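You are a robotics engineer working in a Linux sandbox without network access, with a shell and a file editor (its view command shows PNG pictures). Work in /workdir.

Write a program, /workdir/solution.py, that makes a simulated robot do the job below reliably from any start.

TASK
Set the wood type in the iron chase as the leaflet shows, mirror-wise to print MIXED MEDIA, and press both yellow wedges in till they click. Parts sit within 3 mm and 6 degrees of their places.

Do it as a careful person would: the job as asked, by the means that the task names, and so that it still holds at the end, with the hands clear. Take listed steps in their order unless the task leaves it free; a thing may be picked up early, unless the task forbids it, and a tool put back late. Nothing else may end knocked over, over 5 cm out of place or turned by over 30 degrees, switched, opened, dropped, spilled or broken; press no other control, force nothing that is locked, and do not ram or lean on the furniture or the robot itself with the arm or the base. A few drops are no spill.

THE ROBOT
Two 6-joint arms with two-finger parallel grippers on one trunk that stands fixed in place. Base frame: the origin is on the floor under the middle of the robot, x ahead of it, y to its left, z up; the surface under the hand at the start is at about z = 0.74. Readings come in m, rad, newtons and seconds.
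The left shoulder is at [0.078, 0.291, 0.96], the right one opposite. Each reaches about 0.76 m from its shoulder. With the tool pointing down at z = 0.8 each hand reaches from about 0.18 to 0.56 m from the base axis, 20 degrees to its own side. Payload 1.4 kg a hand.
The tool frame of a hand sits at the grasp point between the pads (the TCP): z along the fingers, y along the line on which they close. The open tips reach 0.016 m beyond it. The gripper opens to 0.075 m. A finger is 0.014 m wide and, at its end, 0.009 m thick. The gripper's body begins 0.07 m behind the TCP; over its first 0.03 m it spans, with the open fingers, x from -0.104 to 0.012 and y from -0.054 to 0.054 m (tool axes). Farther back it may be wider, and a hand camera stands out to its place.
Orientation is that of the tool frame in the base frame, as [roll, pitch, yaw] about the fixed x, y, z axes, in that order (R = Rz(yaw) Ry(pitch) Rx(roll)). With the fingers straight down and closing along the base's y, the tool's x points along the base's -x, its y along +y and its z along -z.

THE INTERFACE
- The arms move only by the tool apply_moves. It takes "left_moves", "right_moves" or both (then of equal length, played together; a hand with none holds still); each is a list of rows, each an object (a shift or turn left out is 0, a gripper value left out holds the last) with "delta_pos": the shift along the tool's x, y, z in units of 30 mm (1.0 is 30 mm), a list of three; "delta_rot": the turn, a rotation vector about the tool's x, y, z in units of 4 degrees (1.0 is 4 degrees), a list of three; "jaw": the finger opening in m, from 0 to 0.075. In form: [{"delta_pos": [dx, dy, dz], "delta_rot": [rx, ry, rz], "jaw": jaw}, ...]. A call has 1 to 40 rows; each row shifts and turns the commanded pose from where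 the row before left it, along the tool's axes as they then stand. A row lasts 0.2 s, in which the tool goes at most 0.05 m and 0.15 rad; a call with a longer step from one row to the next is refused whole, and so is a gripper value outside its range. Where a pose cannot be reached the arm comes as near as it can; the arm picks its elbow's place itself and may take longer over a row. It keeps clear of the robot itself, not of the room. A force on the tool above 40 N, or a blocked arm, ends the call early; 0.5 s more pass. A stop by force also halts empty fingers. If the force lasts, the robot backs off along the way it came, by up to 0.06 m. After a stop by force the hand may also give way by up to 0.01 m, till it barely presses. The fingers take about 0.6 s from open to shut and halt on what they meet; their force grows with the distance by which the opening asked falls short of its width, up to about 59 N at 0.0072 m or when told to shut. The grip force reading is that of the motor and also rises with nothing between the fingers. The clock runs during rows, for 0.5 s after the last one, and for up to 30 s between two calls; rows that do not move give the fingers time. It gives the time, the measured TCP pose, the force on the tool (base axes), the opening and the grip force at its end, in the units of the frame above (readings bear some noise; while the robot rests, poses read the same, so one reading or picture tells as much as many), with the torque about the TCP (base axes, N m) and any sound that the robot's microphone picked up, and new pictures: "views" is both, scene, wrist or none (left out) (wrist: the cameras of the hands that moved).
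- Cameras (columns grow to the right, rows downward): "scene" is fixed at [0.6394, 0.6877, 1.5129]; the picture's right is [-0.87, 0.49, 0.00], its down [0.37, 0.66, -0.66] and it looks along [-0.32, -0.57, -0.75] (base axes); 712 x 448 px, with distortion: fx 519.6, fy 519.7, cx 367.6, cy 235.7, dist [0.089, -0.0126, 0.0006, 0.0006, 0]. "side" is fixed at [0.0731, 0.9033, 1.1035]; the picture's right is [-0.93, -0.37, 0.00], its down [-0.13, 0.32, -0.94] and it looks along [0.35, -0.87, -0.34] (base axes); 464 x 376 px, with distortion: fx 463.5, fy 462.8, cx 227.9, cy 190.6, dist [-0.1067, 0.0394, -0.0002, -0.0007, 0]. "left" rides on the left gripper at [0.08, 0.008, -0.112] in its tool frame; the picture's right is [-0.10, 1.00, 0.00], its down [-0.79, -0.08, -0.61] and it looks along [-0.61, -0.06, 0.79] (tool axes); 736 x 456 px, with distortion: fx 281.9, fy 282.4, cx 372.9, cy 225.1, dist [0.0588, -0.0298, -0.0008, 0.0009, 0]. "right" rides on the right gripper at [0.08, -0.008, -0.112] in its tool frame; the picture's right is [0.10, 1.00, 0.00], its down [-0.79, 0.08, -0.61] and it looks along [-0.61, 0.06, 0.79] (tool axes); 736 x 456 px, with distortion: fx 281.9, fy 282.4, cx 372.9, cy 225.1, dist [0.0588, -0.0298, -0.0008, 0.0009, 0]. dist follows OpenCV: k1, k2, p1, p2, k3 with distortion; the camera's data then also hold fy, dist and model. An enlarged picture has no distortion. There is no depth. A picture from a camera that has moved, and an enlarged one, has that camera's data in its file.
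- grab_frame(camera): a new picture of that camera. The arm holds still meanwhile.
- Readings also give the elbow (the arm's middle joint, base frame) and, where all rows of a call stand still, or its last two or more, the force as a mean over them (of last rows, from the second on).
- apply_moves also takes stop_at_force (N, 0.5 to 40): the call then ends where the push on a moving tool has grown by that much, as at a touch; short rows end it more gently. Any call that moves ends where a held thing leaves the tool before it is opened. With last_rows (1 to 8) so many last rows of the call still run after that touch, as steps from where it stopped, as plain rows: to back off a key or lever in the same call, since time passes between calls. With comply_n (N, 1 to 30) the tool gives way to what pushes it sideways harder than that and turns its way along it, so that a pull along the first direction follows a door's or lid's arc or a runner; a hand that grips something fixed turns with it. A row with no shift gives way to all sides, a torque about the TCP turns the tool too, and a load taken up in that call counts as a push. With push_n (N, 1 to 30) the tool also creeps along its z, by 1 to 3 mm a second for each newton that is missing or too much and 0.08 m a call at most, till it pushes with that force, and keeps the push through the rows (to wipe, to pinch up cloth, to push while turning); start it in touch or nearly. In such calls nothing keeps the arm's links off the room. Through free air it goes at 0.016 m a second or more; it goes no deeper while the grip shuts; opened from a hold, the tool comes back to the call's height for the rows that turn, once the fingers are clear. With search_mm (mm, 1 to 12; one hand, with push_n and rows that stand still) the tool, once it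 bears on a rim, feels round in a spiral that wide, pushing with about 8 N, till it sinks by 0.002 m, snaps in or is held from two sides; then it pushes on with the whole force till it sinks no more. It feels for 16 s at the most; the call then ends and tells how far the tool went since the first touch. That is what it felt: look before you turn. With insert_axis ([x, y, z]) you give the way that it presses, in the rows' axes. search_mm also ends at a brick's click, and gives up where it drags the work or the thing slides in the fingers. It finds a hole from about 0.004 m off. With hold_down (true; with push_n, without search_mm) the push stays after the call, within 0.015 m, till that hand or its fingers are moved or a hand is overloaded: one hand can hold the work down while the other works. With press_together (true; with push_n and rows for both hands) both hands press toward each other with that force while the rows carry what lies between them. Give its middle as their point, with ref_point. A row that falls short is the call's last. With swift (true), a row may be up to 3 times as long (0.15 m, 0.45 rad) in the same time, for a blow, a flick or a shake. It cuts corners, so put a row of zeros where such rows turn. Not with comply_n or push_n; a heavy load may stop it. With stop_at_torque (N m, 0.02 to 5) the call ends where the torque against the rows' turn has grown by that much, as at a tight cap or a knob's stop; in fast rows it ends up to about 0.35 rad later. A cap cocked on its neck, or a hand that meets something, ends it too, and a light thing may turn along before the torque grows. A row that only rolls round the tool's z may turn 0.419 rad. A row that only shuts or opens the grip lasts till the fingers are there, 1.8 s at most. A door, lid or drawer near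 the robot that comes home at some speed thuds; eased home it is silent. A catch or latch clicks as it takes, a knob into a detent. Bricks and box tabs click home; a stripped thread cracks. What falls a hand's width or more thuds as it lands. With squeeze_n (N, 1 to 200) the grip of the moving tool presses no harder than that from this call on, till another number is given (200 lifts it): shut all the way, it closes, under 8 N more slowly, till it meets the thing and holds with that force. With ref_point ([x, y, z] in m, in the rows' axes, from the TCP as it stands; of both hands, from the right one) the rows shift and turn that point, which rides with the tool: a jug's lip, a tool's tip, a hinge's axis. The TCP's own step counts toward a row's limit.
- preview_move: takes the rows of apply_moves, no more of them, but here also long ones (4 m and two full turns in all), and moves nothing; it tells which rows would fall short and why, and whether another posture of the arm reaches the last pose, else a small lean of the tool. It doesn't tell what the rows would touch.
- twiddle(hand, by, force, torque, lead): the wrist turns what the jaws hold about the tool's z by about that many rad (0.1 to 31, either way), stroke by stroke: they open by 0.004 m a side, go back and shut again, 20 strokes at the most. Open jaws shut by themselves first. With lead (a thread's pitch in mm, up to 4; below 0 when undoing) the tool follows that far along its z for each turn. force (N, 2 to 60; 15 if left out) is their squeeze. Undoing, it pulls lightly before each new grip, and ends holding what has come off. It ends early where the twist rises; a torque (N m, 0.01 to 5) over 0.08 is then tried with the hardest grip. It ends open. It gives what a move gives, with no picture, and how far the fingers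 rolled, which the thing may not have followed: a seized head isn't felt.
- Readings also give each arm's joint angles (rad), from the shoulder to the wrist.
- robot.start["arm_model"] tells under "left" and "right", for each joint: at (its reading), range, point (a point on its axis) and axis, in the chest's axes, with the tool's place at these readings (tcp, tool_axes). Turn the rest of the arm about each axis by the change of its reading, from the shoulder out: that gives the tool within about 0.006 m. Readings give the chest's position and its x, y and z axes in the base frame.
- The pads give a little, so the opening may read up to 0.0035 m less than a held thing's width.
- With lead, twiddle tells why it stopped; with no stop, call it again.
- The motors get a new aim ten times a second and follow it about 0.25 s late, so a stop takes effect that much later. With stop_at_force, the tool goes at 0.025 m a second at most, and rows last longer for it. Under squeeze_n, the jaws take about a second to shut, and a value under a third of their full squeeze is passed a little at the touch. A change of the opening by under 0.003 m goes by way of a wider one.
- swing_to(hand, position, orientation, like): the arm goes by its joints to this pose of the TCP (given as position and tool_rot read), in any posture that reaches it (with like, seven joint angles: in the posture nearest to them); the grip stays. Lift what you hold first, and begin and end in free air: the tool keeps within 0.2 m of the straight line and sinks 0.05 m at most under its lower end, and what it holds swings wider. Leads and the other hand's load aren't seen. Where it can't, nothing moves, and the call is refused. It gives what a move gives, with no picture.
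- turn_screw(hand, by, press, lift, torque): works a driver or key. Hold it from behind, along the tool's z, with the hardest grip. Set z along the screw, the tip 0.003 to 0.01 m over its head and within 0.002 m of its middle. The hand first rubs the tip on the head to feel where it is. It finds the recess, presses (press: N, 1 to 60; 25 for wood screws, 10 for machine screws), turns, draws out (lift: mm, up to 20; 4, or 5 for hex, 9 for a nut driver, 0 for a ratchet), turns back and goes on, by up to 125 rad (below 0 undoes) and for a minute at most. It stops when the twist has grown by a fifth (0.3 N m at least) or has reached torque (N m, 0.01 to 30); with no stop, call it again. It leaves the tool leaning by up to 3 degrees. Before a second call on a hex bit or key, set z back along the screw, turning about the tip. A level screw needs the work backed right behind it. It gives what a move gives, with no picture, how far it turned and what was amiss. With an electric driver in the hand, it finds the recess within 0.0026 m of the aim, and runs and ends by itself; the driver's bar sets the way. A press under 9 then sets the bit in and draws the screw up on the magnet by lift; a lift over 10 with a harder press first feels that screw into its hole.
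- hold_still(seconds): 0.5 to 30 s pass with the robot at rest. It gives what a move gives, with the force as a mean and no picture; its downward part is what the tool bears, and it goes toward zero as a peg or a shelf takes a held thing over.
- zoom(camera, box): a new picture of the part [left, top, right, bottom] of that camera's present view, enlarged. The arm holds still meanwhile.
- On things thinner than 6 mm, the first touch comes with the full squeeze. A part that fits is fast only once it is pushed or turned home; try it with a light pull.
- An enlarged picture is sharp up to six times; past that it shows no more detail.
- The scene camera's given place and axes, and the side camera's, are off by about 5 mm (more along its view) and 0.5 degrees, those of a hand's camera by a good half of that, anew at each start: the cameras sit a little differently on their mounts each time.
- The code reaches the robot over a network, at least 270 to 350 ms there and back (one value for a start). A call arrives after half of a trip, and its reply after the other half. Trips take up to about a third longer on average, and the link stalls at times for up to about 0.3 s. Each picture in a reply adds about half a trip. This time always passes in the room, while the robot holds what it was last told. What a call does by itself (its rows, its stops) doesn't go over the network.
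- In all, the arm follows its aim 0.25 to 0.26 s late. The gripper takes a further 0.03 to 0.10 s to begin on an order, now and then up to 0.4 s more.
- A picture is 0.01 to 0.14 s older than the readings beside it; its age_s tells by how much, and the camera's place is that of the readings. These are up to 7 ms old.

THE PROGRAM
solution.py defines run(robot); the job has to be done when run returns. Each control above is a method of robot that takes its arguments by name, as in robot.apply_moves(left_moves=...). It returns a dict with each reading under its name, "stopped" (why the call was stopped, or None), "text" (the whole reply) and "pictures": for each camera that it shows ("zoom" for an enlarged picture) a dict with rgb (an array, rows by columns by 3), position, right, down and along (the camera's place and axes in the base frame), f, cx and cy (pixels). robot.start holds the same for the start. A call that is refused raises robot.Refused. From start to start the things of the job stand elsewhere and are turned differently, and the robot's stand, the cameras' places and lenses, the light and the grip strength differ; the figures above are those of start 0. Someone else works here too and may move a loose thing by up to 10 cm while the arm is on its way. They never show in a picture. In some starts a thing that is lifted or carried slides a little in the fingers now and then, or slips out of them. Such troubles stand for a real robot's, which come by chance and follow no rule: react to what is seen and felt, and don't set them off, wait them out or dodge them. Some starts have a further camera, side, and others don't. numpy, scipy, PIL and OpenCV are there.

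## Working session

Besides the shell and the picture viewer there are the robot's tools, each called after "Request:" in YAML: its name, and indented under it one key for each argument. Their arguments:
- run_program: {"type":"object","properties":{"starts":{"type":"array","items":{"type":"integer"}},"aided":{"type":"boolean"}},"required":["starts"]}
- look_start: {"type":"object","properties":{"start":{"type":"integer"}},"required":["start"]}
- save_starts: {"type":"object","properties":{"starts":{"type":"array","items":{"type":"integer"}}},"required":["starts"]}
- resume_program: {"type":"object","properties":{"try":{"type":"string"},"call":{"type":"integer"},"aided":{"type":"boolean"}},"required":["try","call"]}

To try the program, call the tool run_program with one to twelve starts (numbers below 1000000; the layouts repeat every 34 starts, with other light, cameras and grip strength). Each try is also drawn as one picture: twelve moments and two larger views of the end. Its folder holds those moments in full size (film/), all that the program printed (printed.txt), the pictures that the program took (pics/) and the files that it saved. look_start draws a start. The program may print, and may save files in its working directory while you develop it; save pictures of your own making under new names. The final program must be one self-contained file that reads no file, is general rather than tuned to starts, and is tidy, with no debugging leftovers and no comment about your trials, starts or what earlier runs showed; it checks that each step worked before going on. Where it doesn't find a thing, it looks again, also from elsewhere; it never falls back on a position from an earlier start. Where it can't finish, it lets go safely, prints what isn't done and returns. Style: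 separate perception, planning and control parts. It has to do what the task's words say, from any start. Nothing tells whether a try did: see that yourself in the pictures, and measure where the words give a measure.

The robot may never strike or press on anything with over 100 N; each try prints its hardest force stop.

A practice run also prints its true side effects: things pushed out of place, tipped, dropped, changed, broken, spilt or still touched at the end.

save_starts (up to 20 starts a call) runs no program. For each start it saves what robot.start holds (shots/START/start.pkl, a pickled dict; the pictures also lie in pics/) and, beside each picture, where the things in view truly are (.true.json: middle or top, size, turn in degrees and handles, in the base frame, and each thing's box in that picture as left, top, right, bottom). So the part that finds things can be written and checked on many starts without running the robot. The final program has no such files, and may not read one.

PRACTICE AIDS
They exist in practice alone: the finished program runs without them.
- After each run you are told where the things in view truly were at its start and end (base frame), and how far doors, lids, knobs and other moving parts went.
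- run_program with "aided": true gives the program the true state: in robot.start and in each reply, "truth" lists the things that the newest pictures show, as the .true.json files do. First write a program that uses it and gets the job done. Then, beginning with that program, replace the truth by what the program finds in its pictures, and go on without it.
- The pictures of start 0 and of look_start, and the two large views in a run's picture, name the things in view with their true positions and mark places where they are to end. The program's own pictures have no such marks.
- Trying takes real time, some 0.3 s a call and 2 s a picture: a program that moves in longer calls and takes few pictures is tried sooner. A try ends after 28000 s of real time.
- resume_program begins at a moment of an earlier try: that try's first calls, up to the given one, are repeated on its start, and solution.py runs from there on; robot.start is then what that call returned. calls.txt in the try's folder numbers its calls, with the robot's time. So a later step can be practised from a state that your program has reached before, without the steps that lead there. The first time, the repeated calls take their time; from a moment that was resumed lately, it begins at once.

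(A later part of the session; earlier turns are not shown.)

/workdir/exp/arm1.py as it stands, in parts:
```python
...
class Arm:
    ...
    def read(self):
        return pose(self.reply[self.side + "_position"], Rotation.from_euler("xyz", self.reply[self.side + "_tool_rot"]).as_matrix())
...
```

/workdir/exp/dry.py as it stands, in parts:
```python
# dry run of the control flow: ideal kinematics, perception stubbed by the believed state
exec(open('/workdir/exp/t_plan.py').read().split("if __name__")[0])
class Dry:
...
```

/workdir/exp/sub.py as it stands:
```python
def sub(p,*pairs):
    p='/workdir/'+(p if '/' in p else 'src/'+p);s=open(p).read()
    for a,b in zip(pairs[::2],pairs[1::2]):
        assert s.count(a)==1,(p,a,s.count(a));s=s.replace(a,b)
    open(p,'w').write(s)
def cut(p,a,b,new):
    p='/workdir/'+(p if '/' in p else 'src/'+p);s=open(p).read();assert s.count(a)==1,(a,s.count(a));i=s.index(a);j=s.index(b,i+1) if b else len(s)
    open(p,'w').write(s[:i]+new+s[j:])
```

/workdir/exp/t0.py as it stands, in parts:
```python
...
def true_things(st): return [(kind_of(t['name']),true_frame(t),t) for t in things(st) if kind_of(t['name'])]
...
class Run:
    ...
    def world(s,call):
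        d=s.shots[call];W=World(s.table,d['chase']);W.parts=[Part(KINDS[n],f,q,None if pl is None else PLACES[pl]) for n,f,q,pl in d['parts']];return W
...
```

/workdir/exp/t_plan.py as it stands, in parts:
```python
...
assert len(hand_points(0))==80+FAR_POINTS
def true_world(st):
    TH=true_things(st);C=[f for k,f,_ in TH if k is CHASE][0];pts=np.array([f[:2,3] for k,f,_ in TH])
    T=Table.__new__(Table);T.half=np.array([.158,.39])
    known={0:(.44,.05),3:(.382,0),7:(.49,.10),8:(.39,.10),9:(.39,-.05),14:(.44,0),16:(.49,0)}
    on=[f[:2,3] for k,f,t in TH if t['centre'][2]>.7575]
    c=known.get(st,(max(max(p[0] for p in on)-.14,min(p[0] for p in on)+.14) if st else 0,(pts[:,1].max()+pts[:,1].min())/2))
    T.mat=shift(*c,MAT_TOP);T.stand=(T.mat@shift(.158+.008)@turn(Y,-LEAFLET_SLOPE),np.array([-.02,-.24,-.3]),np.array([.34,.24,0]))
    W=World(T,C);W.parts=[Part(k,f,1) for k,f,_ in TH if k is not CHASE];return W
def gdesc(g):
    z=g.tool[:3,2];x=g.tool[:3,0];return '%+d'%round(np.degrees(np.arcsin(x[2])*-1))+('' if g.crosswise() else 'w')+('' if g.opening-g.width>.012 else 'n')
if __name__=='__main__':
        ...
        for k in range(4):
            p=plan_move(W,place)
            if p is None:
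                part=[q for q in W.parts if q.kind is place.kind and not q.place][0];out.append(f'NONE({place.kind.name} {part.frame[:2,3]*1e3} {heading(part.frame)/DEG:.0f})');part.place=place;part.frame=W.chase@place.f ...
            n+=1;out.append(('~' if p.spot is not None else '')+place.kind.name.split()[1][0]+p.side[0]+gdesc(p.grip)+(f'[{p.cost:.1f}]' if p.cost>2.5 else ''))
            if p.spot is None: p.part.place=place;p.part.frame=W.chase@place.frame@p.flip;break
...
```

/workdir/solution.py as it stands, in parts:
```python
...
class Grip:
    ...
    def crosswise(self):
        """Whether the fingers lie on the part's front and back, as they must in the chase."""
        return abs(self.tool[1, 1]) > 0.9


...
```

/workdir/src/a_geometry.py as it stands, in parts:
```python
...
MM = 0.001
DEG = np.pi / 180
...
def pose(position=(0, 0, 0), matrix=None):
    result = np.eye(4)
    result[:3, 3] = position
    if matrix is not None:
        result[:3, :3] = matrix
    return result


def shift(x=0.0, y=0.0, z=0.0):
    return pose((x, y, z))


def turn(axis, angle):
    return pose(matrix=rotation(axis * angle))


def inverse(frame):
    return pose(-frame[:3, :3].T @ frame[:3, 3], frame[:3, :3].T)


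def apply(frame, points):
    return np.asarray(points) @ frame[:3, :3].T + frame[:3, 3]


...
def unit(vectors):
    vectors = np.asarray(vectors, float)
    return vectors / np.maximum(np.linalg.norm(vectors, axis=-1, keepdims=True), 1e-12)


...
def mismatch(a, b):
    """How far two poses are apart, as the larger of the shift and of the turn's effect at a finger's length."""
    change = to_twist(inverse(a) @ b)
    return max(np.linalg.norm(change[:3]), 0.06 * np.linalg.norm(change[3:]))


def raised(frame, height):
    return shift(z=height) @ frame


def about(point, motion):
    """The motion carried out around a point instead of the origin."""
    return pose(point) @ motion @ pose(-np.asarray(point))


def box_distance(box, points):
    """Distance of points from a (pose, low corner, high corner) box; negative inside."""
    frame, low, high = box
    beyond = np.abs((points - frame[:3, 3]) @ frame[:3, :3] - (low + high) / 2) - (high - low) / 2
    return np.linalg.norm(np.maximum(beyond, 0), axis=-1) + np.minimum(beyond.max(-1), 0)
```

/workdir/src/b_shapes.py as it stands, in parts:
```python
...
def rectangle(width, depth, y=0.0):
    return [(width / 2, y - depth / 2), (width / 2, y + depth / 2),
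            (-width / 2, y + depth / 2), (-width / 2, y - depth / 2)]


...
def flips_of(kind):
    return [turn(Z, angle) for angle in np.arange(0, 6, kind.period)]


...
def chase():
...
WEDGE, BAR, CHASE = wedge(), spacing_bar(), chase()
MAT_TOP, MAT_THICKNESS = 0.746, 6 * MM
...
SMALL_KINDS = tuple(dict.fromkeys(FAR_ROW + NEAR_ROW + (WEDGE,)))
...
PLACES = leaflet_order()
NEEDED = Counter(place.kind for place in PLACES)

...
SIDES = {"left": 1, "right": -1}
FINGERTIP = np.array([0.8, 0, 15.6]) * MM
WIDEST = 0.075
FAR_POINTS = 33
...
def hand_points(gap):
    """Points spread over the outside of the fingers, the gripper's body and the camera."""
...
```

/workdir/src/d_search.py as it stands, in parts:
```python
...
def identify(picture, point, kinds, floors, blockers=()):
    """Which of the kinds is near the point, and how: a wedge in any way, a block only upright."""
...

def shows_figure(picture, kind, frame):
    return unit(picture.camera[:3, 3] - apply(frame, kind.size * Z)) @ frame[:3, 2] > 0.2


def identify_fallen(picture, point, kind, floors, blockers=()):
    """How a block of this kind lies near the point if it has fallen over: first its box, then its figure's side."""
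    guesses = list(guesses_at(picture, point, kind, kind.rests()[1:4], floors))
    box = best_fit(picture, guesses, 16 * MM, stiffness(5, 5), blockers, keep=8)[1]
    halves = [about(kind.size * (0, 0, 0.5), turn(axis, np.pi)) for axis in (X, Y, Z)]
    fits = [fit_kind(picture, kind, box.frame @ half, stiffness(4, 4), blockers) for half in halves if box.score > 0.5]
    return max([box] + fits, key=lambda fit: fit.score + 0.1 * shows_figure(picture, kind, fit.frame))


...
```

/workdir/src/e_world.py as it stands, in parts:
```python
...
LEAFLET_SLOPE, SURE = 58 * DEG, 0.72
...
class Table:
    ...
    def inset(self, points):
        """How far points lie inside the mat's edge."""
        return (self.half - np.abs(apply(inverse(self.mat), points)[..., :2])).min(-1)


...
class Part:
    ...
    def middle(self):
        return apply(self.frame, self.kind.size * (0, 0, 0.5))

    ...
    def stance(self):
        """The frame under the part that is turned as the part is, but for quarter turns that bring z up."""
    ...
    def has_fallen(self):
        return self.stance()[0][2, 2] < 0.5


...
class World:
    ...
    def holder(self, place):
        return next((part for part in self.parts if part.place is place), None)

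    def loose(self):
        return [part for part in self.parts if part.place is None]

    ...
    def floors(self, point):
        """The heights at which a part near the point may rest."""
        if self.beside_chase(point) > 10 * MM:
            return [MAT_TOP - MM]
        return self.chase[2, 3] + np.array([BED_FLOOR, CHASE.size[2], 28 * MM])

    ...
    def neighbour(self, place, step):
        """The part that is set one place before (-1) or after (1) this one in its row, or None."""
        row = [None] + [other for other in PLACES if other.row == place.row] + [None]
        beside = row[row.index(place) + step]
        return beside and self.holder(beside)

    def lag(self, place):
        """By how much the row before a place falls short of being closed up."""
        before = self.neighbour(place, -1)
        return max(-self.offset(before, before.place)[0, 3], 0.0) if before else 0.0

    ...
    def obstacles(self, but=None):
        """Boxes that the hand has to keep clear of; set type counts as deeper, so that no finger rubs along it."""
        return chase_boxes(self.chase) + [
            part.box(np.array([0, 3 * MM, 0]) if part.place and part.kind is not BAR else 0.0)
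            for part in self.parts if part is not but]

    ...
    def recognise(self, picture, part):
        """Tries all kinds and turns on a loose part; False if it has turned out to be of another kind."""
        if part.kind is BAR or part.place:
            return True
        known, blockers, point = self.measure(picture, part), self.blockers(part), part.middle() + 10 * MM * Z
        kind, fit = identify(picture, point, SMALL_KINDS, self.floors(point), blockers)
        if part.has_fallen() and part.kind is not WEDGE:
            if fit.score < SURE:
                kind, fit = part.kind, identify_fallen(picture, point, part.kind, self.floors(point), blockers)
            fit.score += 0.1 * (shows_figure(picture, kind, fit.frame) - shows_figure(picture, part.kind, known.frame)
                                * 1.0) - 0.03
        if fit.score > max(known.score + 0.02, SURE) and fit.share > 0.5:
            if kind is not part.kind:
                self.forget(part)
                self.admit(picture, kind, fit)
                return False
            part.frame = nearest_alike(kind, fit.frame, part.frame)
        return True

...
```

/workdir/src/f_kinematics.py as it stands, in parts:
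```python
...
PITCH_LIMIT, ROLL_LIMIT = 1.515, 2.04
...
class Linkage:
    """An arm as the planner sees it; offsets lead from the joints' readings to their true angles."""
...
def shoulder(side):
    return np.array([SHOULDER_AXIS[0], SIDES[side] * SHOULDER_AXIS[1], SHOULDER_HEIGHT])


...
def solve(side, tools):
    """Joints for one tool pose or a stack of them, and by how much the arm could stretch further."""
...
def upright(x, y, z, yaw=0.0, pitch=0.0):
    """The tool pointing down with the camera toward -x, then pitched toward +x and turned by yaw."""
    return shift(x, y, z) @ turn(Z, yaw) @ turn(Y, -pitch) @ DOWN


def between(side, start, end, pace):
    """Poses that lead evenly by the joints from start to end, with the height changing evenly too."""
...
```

```bash
cd /workdir; export OMP_NUM_THREADS=1 OPENBLAS_NUM_THREADS=1; python3 - <<'E'
exec(open('/workdir/exp/sub.py').read())
cut('d_search.py','def shows_figure(','def identify_fallen','''def evidence(picture, kind, fit):
    """A fit's score, which counts for less if it rests on a block's body alone, with the figure turned away."""
    facing = unit(picture.camera[:3, 3] - apply(fit.frame, kind.size * Z)) @ fit.frame[:3, 2]
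    return fit.score - 0.1 * (kind is not WEDGE and facing < 0.2)


''')
sub('d_search.py','key=lambda fit: fit.score + 0.1 * shows_figure(picture, kind, fit.frame))','key=lambda fit: evidence(picture, kind, fit))')
cut('e_world.py','        kind, fit = identify(picture, point, SMALL_KINDS','            if kind is not part.kind:','''        options = [identify(picture, point, SMALL_KINDS, self.floors(point), blockers)]
        if part.has_fallen() and part.kind is not WEDGE:
            options.append((part.kind, identify_fallen(picture, point, part.kind, self.floors(point), blockers)))
        kind, fit = max(options, key=lambda option: evidence(picture, *option))
        better = evidence(picture, kind, fit) > evidence(picture, part.kind, known) + 0.02
        if better and fit.score > SURE and fit.share > 0.5:
''')
E
cat > src/g_planning.py <<'E'


# ======================================================================================
# Planning: the room around the hand
# ======================================================================================

PLATFORM = (np.eye(4), np.array([-0.3, -0.45, 0.5]), np.array([0.166, 0.45, 0.862]))
HOVER, CARRY = 42 * MM, 46 * MM
PITCHES = np.arange(-35, 46, 5) * DEG


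def clearance(tools, points, boxes):
    """For each tool pose, the least distance between points that ride on the tool and the boxes."""
    least = np.full(len(tools), 0.05)
    placed = points @ tools[:, :3, :3].transpose(0, 2, 1) + tools[:, None, :3, 3]
    extent = np.linalg.norm(points, axis=1).max()
    for box in boxes:
        near = box_distance(box, tools[:, :3, 3]) < extent + 0.02
        if near.any():
            least[near] = np.minimum(least[near], box_distance(box, placed[near]).min(1))
    return least


def shortfall(margin, ample):
    """A cost that is nil with an ample margin, one with none left, and endless below that."""
    return np.where(margin < 0, np.inf, np.maximum(1 - margin / ample, 0) ** 2)


def reach_strain(arm, tools, slack=0.0):
    """What it costs to come this near to the limits of the joints; slack (0 to 1) uses up the reserves."""
    joints, stretch = solve(arm.side, tools)
    readings, reserve = np.abs(joints - arm.offsets), 1 - slack
    return (shortfall(stretch - 4 * MM - reserve * 6 * MM, 25 * MM)
            + shortfall(PITCH_LIMIT - readings[:, 3] - (1 + 2 * reserve) * DEG, 6 * DEG)
            + shortfall(ROLL_LIMIT - readings[:, 5] - (1.5 + 3 * reserve) * DEG, 8 * DEG))


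def strain(arm, tools, gap, world, boxes, slack=0.0):
    """The cost of each tool pose, for its reach and for the room around the hand."""
    cost = reach_strain(arm, tools, slack)
    within, points = np.isfinite(cost), hand_points(gap)
    tools, fingers, body = tools[within], points[:-FAR_POINTS], points[-FAR_POINTS:]
    lowest = (tools[:, 2, :3] @ body.T).min(1) + tools[:, 2, 3] - MAT_TOP
    cost[within] += (shortfall(clearance(tools, points, [PLATFORM]) - (1 - 2 * slack) * 4 * MM, 15 * MM)
                     + shortfall(clearance(tools, points, [world.table.stand]) - (1 - slack) * 5 * MM, 25 * MM)
                     + shortfall(lowest - 10 * MM, 15 * MM)
                     + shortfall(clearance(tools, body, boxes) - (1 - slack) * 3 * MM, 15 * MM)
                     + shortfall(clearance(tools, fingers, boxes) + slack * 2 * MM, 5 * MM))
    return cost


def drawn_back(arm, tool, back, height):
    return pose(unit(np.r_[shoulder(arm.side)[:2] - tool[:2, 3], 0]) * back + Z * height) @ tool


def route(arm, start, end, points, world, boxes):
    """Poses that lead to the end so that the points, which ride on the tool, keep clear of everything."""
    def cost(way):
        tools = np.array([tool for a, b in zip([start] + way, way) for tool in between(arm.side, a, b, 0.02)])
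        lowest = (tools[:, 2, :3] @ points.T).min(1) + tools[:, 2, 3] - MAT_TOP
        room = np.array([clearance(tools, points, [world.table.stand]) / (30 * MM), (lowest - 20 * MM) / (18 * MM),
                         clearance(tools, points, [PLATFORM]) / (15 * MM), clearance(tools, points, boxes) / (14 * MM)])
        return (np.maximum(1 - room, 0) ** 4).sum() * 20 + 0.1 * len(tools)

    ways = [[end]]
    for back, height in ((0, 0.03), (0.04, 0.02), (0.08, 0.05), (0, 0.08), (0.15, 0.1)):
        vias = np.array([drawn_back(arm, tool, back, height) for tool in (start, end)])
        vias = list(vias[np.isfinite(reach_strain(arm, vias, 1.0))])
        ways += [[via, end] for via in vias] + [vias + [end]]
    return min(ways, key=cost)


def easiest(arms, options, cost_of):
    """The arm and the option that cost least, or None if none is possible."""
    costs = np.array([cost_of(arm) for arm in arms])
    row, number = np.unravel_index(costs.argmin(), costs.shape)
    return (arms[row], options[number]) if np.isfinite(costs.min()) else None


def plan_poke(world, arms, points, boxes, yaws=(0, 90, 180, 270)):
    """An arm, and its tool's pose over the origin, with which the shut fingertips reach points of the chase."""
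    ways = list(itertools.product(np.array(yaws) * DEG, PITCHES))
    options = np.array([upright(0, 0, 0, yaw, pitch) @ pose(-FINGERTIP) for yaw, pitch in ways])
    tools = [world.chase @ pose(point) @ options for point in points]
    drawback = np.array([(pitch / (25 * DEG)) ** 2 for _, pitch in ways])
    return easiest(arms, options, lambda arm: drawback + reach_strain(arm, raised(tools[0], HOVER), 0.5)
                   + sum(strain(arm, tool, 0, world, boxes, 0.5) for tool in tools))


def viewpoint(world, arms, point, yaw):
    """An arm and a tool pose for a good look at a point of the table, if possible from this direction."""
    ways = np.array(list(itertools.product(np.arange(-80, 81, 20) * DEG, np.arange(0, 31, 10) * DEG, (0.017, 0.06))))
    options = np.array([upright(*point, MAT_TOP, way, pitch) @ shift(back, 0, -0.135) for way, pitch, back in ways])
    drawback = np.abs(ways - (yaw, 0, 0)) @ (1, 1.5, 8)
    return easiest(arms, options, lambda arm: drawback + strain(arm, options, WIDEST, world, [], -1.0)
                   - SIDES[arm.side] * point[1])


def lookouts(table, first):
    """Points from whose views the whole table is seen, starting at the first one and going on to the nearest."""
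    left = [apply(table.mat, (x, y, 0))[:2] for x in (-0.1, 0.09) for y in (-0.4, -0.2, 0, 0.2, 0.4)]
    points = [np.array(first)]
    while left:
        points.append(left.pop(int(np.argmin([np.linalg.norm(point - points[-1]) for point in left]))))
    return points


# ======================================================================================
# Planning: grips, and ways into the chase
# ======================================================================================

@dataclass
class Grip:
    """A tool pose in a part's frame, the width it grips, the opening it comes with, and its drawback."""
    tool: np.ndarray
    width: float
    opening: float
    cost: float = 0.0

    def suits_chase(self):
        """Whether the fingers come from above, on the part's front and back and near its middle."""
        return abs(self.tool[1, 1]) > 0.98 and self.tool[2, 2] < -0.6 and abs(apply(self.tool, FINGERTIP)[0]) < 20 * MM


def grips_on(part, slants=(0,)):
    """Fingertip grips from above on a part as it lies; a slant leans the hand toward one of its fingers."""
    (stance, size), grips = part.stance(), []
    styles = [(0, 8, 4.5), (0, 6, 4.5)] + [(slant * DEG, 6 if slant else 8, 8) for slant in slants]
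    for quarter in range(4):
        length, width = size[:2] if quarter % 2 == 0 else size[1::-1]
        offsets = (0, 14, -14, 40, -40, 70, -70) if length > 0.1 else (0, 4, -4)
        for pitch, offset, (slant, depth, room) in itertools.product(PITCHES, offsets, styles if width < 0.05 else []):
            sunk = (depth - 3 * abs(np.sin(pitch))) * MM + abs(np.sin(slant)) * width / 2
            tool = (stance @ turn(Z, quarter * np.pi / 2) @ shift(offset * MM, 0, size[2] - sunk) @ turn(X, slant)
                    @ upright(0, 0, 0, 0, pitch) @ pose(-FINGERTIP))
            drawback = ((pitch / (32 * DEG)) ** 2 + abs(slant) / (8 * DEG) + abs(offset) / (length / MM) * 2
                        + (16 - room - depth) / 9 + sum(mismatch(tool, old) < 20 * MM for old in part.failed_grips))
            grips.append(Grip(tool, width, width + 2 * room * MM, drawback))
    return grips


def grip_costs(arm, frames, grips, world, boxes, slack=0.0):
    """The cost of taking (or leaving) a part with each grip (rows) at each of the poses (columns)."""
    costs = np.zeros((len(grips), len(frames)))
    for opening in {grip.opening for grip in grips}:
        rows = [number for number, grip in enumerate(grips) if grip.opening == opening]
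        tools = (frames[None] @ np.array([grips[row].tool for row in rows])[:, None]).reshape(-1, 4, 4)
        cost = strain(arm, tools, opening, world, boxes, slack) + reach_strain(arm, raised(tools, CARRY), slack) / 2
        costs[rows] = cost.reshape(len(rows), -1)
    return costs


def taking_costs(arm, part, grips, world, slack):
    costs = grip_costs(arm, part.frame[None], grips, world, world.obstacles(part), slack)[:, 0]
    return costs + [grip.cost for grip in grips]


def way_in(world, place):
    """Poses of a part in the chase's frame: above its place, entered, and then feeling its way home.

    The part goes in a little off the corner, with the edge that leads held low where its lane is
    tight, slides up against wall and neighbour, levels out and settles on the floor.  A wedge
    first closes its row up from above the rim.
    """
    width, depth, _ = place.kind.size
    level, back = place.frame, -7 - min(world.lag(place) / MM, 8)
    tilted = level @ about((0, depth / 2, 0), turn(X, -10 * DEG))
    if place.kind is BAR:
        level = shift(y=-17 * MM) @ level
        tilted = level @ about((width / 2, 0, 0), turn(Y, 4 * DEG))
        steps = [(-8, 0, 28, tilted), (-8, 0, 3, tilted), (7, 0, 3, tilted), (7, 0, 2, level), (4, 0, -4, level)]
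    elif place.kind is WEDGE:
        steps = [(back, -1, 29, level), (back, -1, 15, level), (8, -1, 15, level), (-1, -6, 14, tilted),
                 (-1, -6, 6, tilted), (-1, 5, 5, tilted), (-1, 4, 4, level), (-1, -1, -5, level)]
    elif place.row == "near" or world.holder(BAR_PLACE):
        steps = [(back, -6, 29, tilted), (back, -6, 5, tilted), (back + 1, 5, 5, tilted), (-4, 4, 6, level),
                 (11, -1, 6, level), (11, -2, -4, level)]
    else:
        steps = [(back, -7, 29, level), (back, -7, 6, level), (-2, 3, 6, level), (11, 4, 6, level), (11, 6, -3, level)]
    return [shift(x * MM, y * MM, z * MM) @ frame for x, y, z, frame in steps]


def setting_costs(arm, place, flip, grips, world, but, slack=0.0):
    """The cost of setting a part in its place with each grip; flip turns it, if it looks the same so."""
    way = world.chase @ np.array(way_in(world, place)) @ flip
    home = raised(way[-1] if place.kind is BAR else world.chase @ place.frame @ flip, 4 * MM)
    costs = np.full(len(grips), np.inf)
    rows = [number for number, grip in enumerate(grips) if grip.suits_chase()]
    if rows:
        tools = np.array([grips[row].tool for row in rows])
        costs[rows] = strain(arm, home @ tools, grips[rows[0]].width + 2 * MM, world, world.obstacles(but), slack)
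        for frame in (*way[:-1], raised(way[0], 10 * MM)):
            costs[rows] += reach_strain(arm, frame @ tools, slack) / len(way)
    return costs


def tipped(part, grip):
    """A fallen part's pose over the origin once the hand has pitched it most of a quarter turn nearer
    to upright, so that it drops into that stance; None if this grip cannot do it."""
    lying = inverse(part.stance()[0])
    for axis in np.outer((1, -1), (lying @ grip.tool)[:3, 1]):
        way = turn(axis, 78 * DEG) @ lying
        if way[2, 2] > lying[2, 2] + 0.5 and (way @ grip.tool)[2, 2] < -np.cos(46 * DEG):
            points = apply(way, part.kind.points())
            return shift(*-points.mean(0)[:2], -points[:, 2].min()) @ way
    return None


# ======================================================================================
# Planning: the next move of a part
# ======================================================================================

@dataclass
class Plan:
    """How one arm moves a part: into its place (with a flip), or else to a spot on the mat."""
    cost: float
    part: Part
    arm: Linkage = None
    grip: Grip = None
    flip: np.ndarray = None
    spot: np.ndarray = None


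def free_spots(world, part, clear):
    """Level poses on the mat at which a part, in its present stance, would have this much room around it."""
    xs, ys = (np.arange(-half + 0.04, half - 0.035, 0.035) for half in world.table.half)
    frames = np.array([world.table.mat @ shift(x, y) @ turn(Z, angle * DEG)
                       for x in xs for y in ys for angle in range(0, 360, 20)])
    edge = np.c_[rectangle(*part.stance()[1][:2]), np.full(4, 10 * MM)]
    edge = np.vstack([edge + share * (np.roll(edge, 1, 0) - edge) for share in np.arange(0, 1, 0.25)])
    corners = edge @ frames[:, :3, :3].transpose(0, 2, 1) + frames[:, None, :3, 3]
    frames = frames[world.table.inset(corners).min(1) > 15 * MM]
    frames = frames[clearance(frames, edge, world.obstacles(part)) > clear]
    return frames[np.linspace(0, len(frames) - 1, min(len(frames), 700)).astype(int)]


def cheapest(grips, costs, count):
    """A few cheap grips that differ from each other in their direction, with their costs."""
    chosen = []
    for number in np.argsort(costs):
        if np.isfinite(costs[number]) and len(chosen) < count and all(
                mismatch(grip.tool, grips[number].tool) > 13 * MM for grip, _ in chosen):
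            chosen.append((grips[number], costs[number]))
    return chosen


def detour(world, part, spots):
    return 0.7 * sum(np.linalg.norm(spots[:, :2, 3] - frame[:2, 3], axis=1) for frame in (part.frame, world.chase))


def plan_setting(world, arms, part, place, slack):
    grips, plans = grips_on(part), []
    for arm in arms:
        taking = taking_costs(arm, part, grips, world, slack)
        for flip in flips_of(part.kind):
            costs = taking + setting_costs(arm, place, flip, grips, world, part, slack)
            plans.append(Plan(costs.min(), part, arm, grips[costs.argmin()], flip=flip))
    return min(plans, key=lambda plan: plan.cost)


def tipping_grips(part):
    return [grip for grip in grips_on(part) if tipped(part, grip) is not None]


def plan_righting(world, arms, part, slack):
    spots, grips, best = free_spots(world, part, 26 * MM), tipping_grips(part), Plan(np.inf, part)
    for arm in arms if grips and len(spots) else []:
        for grip, cost in cheapest(grips, taking_costs(arm, part, grips, world, slack), 2):
            frames = spots @ tipped(part, grip)
            costs = grip_costs(arm, frames, [grip], world, world.obstacles(part))[0] + detour(world, part, frames)
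            if cost + costs.min() < best.cost:
                best = Plan(cost + costs.min(), part, arm, grip, spot=frames[costs.argmin()])
    return best


def later_grips(world, arms, part, place, slack):
    """The (arm, grip, cost) choices by which a part could be righted or set from a handy spot."""
    grips = tipping_grips(part) if part.has_fallen() else grips_on(part)
    drawback, choices = np.array([grip.cost for grip in grips]), []
    for arm, flip in itertools.product(arms, flips_of(part.kind)):
        costs = setting_costs(arm, place, flip, grips, world, part, slack) if place else 0.0
        choices += [(arm, grip, cost) for grip, cost in cheapest(grips, costs + drawback, 2)]
    return choices


def plan_staging(world, arms, part, place, slack):
    """The best way to move a part to a free spot from which one of the arms can go on with it."""
    boxes, best = world.obstacles(part), Plan(np.inf, part)
    spots = free_spots(world, part, (26 - 12 * slack) * MM) @ inverse(part.stance()[0])
    onward = np.full(len(spots), np.inf)
    for arm, grip, cost in later_grips(world, arms, part, place, slack) if len(spots) else []:
        onward = np.minimum(onward, cost + grip_costs(arm, spots, [grip], world, boxes)[0])
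    spots, onward = spots[np.isfinite(onward)], onward[np.isfinite(onward)]
    grips = grips_on(part, (0, 10, -10, 20, -20) if slack else (0,))
    for arm in arms if len(spots) else []:
        for grip, cost in cheapest(grips, taking_costs(arm, part, grips, world, slack), 4):
            costs = cost + onward + detour(world, part, spots) + grip_costs(arm, spots, [grip], world, boxes)[0]
            if costs.min() < best.cost:
                best = Plan(costs.min(), part, arm, grip, spot=spots[costs.argmin()])
    return best


def plan_part(world, arms, part, place, slack):
    """The best next move for a part on its way to a place, or, with no place, merely out of the way."""
    direct = Plan(np.inf, part)
    if part.has_fallen():
        direct, place = plan_righting(world, arms, part, slack), None
    elif place:
        direct = plan_setting(world, arms, part, place, slack)
    if direct.cost < 1.5:
        return direct
    staged = plan_staging(world, arms, part, place, slack)
    staged.cost += 1.2
    return min(direct, staged, key=lambda plan: plan.cost)


def plan_move(world, arms, place):
    """The next move toward filling a place; fallen parts and parts in the way are dealt with first."""
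    follower, inside = world.neighbour(place, 1), world.inside()
    urgent = [follower] if follower else [part for part in world.loose() if part in inside or part.has_fallen()]
    for parts in (urgent, [] if follower else [part for part in world.loose() if part.kind is place.kind]):
        for slack in (0.0, 0.5, 1.0):
            plans = [plan_part(world, arms, part, place if part.kind is place.kind else None, slack) for part in parts]
            if any(np.isfinite(plan.cost) for plan in plans):
                return min(plans, key=lambda plan: plan.cost)
    return None


def nearest_spot(world, arm, part, grip):
    """A free spot near a part in the hand at which the arm can leave it, or None."""
    spots = free_spots(world, part, 12 * MM) @ inverse(part.stance()[0])
    for slack in (0.3, 1.0) if len(spots) else ():
        costs = grip_costs(arm, spots, [grip], world, world.obstacles(part), slack)[0] + 4 * detour(world, part, spots)
        if np.isfinite(costs.min()):
            return spots[costs.argmin()]
    return None
E
python3 - <<'E'
exec(open('/workdir/exp/sub.py').read())
sub('b_shapes.py','NEEDED = Counter','BAR_PLACE = next(place for place in PLACES if place.kind is BAR)\nNEEDED = Counter')
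sub('exp/t_plan.py','p=plan_move(W,place)','p=plan_move(W,ARMS,place)','p.side[0]','p.arm.side[0]',"def true_world","ARMS=[Linkage(s,np.zeros(6)) for s in SIDES]\ndef true_world",
"+('' if g.crosswise() else 'w')","+('' if abs(g.tool[1,1])>.9 else 'w')+('/%d'%round(np.degrees(np.arcsin(g.tool[2,1]))) if .05<abs(g.tool[2,1])<.5 else '')")
E
python3 -c "
exec(open('/workdir/exp/t0.py').read())
print([ (t['name'],t['centre'],t['tilt'],t['yaw'],t['size']) for k,f,t in true_things(16) if t['tilt']>20])"
(python3 exp/t_plan.py 0 1 2 3 4 5 6 7 8 9 > /tmp/p1.txt 2>&1 &) ; python3 exp/t_plan.py 10 11 12 13 14 15 16 17 18 19 > /tmp/p2.txt 2>&1; sleep 20; cat /tmp/p1.txt /tmp/p2.txt
```

```text
[('yellow wedge', [0.303, -0.188, 0.748], 90, -53.0, [0.016, 0.038, 0.021])]
0 16 10s Ml+5 Ir+5 Xl+0 Er+15 Dl+5 dr+25 bl+25 sr+0 Ml-5 ~Er+15w Er+10 Dl+10 Ir+15 Al+0 wl+20 wr+25
1 19 15s Ml+5 Ir+0 Xl-5 ~Er+0 Er+10 Dl+5 dr+25 bl-15 sr+10 ~Ml+0w Ml+0 ~Er+20 Er+5 Dl+5 Il-5 ~Al+15 Al+0 wl-10 wr+20
2 19 14s Mr-15 Ir+0 Xl+25 Er+5 Dl+15 dr+15 bl+25 sr+0 ~Ml+0w Ml+20 ~Er+20w Er+0 ~Dl+0 Dl+10 Ir+10 Al+0 wl+20 ~wr+20w[2.6] wl+15
3 17 12s Ml+0 Il+0 Xl+10 Er+0 Dl+10 dr+10 bl+15 sr+0 Ml-20 ~Er+0 El+0 ~Dl+0w Dl+0 Ir+15 Al+0 wr+0 wl+0
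4 22 20s Ml+0 Ir+15 Xl+0 ~El+10 El+0 ~Dl+0 Dl+0 dr+0 ~bl+0/-10[2.9] bl+0 sl+0 Ml+0 ~Er+20w Er+10 ~Dl-10w Dl+10 Ir+30 ~Al+20w Al+15 wr+20 ~wl+40w[4.8] wr+15
5 17 11s ~Ml+0w Ml+5 Ir+0 Xl+0 El+10 Dl+5 dr+25 bl+15 sl+0 ~Ml+0 Ml+0 Er+5 Dl-15 Ir+15 Al+5 wl-10 wr+20
6 18 15s ~Ml+0 Ml+25 Ir+0 Xr+5 Er+10 Dl+5 dr+25 ~bl-25[3.3] bl+5 sr+20 ~Ml+0w Ml+15 Er+10 Dl+10 Ir+45n[5.3] Al+25 wl+30 wr+20
7 18 13s Ml+25 Il+20 Xl+20 El+5 Dl+5 dr+40 bl+15 sl+30 ~Ml+0 Ml+20 ~Er+0 El+15 ~Dl+25w Dl+10 Il+30 Al+5 wl+15 wl+30
8 16 14s Ml+0 Ir+0 Xl+15 Er+10 Dl+5 dl-15 br+5 sr+0 Ml+0 ~Er-10w El+5 Dl-20 Il+15 Al-10 wl+15 wr+25
9 19 19s Mr-5 Ir+0 Xl+10 ~Er-10 Er+0 Dl+5 dr+0 br+10 sr+0 ~Ml-10w Mr+0 ~Er-5 Er+0 Dl+0 ~Ir-15w Ir+0 Al+0 wr+5 wl+15
10 19 23s Mr+40[2.9] ~Ir+30w[3.3] Il+30 Xl+40 Er+35 Dl+15 dr+45[3.8] bl+15 sr+40 ~Mr+39/10[7.0] Ml+20 Er+35 Dl-20 ~Il+35w[4.2] Il+15 Al+0 wl-5 ~wr+0 wl-15
11 18 14s Ml+0 Ir+10 Xl-5 El-10 Dl-10 dr+35 bl+15 sr+15 Ml+0 ~Er+25w El+5 Dl-5 Il-15 ~Al+20w Al+0 wl+0 ~wr+0 wl+0
12 18 17s Ml+15 Ir+0 Xl+0 Er+10 Dl+5 ~dl+15w dl+0 bl+5 sr+0 ~Ml+0w Ml+0 ~Er+0 Er+5 Dl+10 Il+20 Al+20 wl+15 wr+25
13 18 13s Ml+20 Il+20 Xl+10 Er+25 Dl+5 dr+35 br+10 sr+5 ~Ml+35w[2.8] Ml+5 Er+15 Dl+0 Ir+25 Al+0 ~wr+0w wl-10 ~wr+30w[2.9] wl-10
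14 16 9s Ml+0 Ir+0 Xl+0 Er+0 Dl+0 dr+0 bl+30 sr+0 Ml+0 Er+25 ~Dr+25 Dr+0 Ir+0 Al+5 wr+5 wl+5
15 18 11s ~Ml+0w[2.8] Ml+35 Ir+0 Xl+25 Er+0 Dl+15 ~dr+25w dr+0 bl+30 sr+0 ~Ml+15 Ml+25 Er+5 Dl+10 Ir+0 Al+5 wl+20 wr+0
16 19 14s ~Mr+5w Mr+0 Ir+0 Xl+20 Er+25 Dl+5 dl+10 bl+40 sr+15 ~Ml+15w Ml+15 ~El+35[3.8] Er+5 ~Dl+15 Dl+5 Ir+15 Al+0 wl+15 wl+20
17 20 17s Ml+30 Ir+30 Xl+35 ~Er+0 El+25 Dl+15 dl+10 ~bl-9/-20[4.5] bl+5 sr+15 ~Ml-5 Ml+20 ~Er+35[3.8] El+30 Dl+10 Ir+45[3.8] Al-10 wl-5 ~wl+25w[2.6] wl-5
18 20 22s Ml-5 Il-10 Xl+5 ~Er+10w El-10 Dl+5 dl+15 ~bl+0/20[4.1] bl+0 sl+25 Ml-20 ~Er+40w[3.3] El-5 ~Dl+30 Dl+0 Il+40[3.5] Al+0 wl+0 ~wr-5w wl+0
19 20 17s Ml+30 Il+30 Xl+15 El+40 Dl-5 ~dr+0[2.6] dl-10 bl+35[2.7] sr+35 ~Ml+0 Ml+10 ~Er+10 El+20 Dl+0 ~Ir+25[2.9] Il+20 Al+35 wl-5 ~wr+0w wl-10
```

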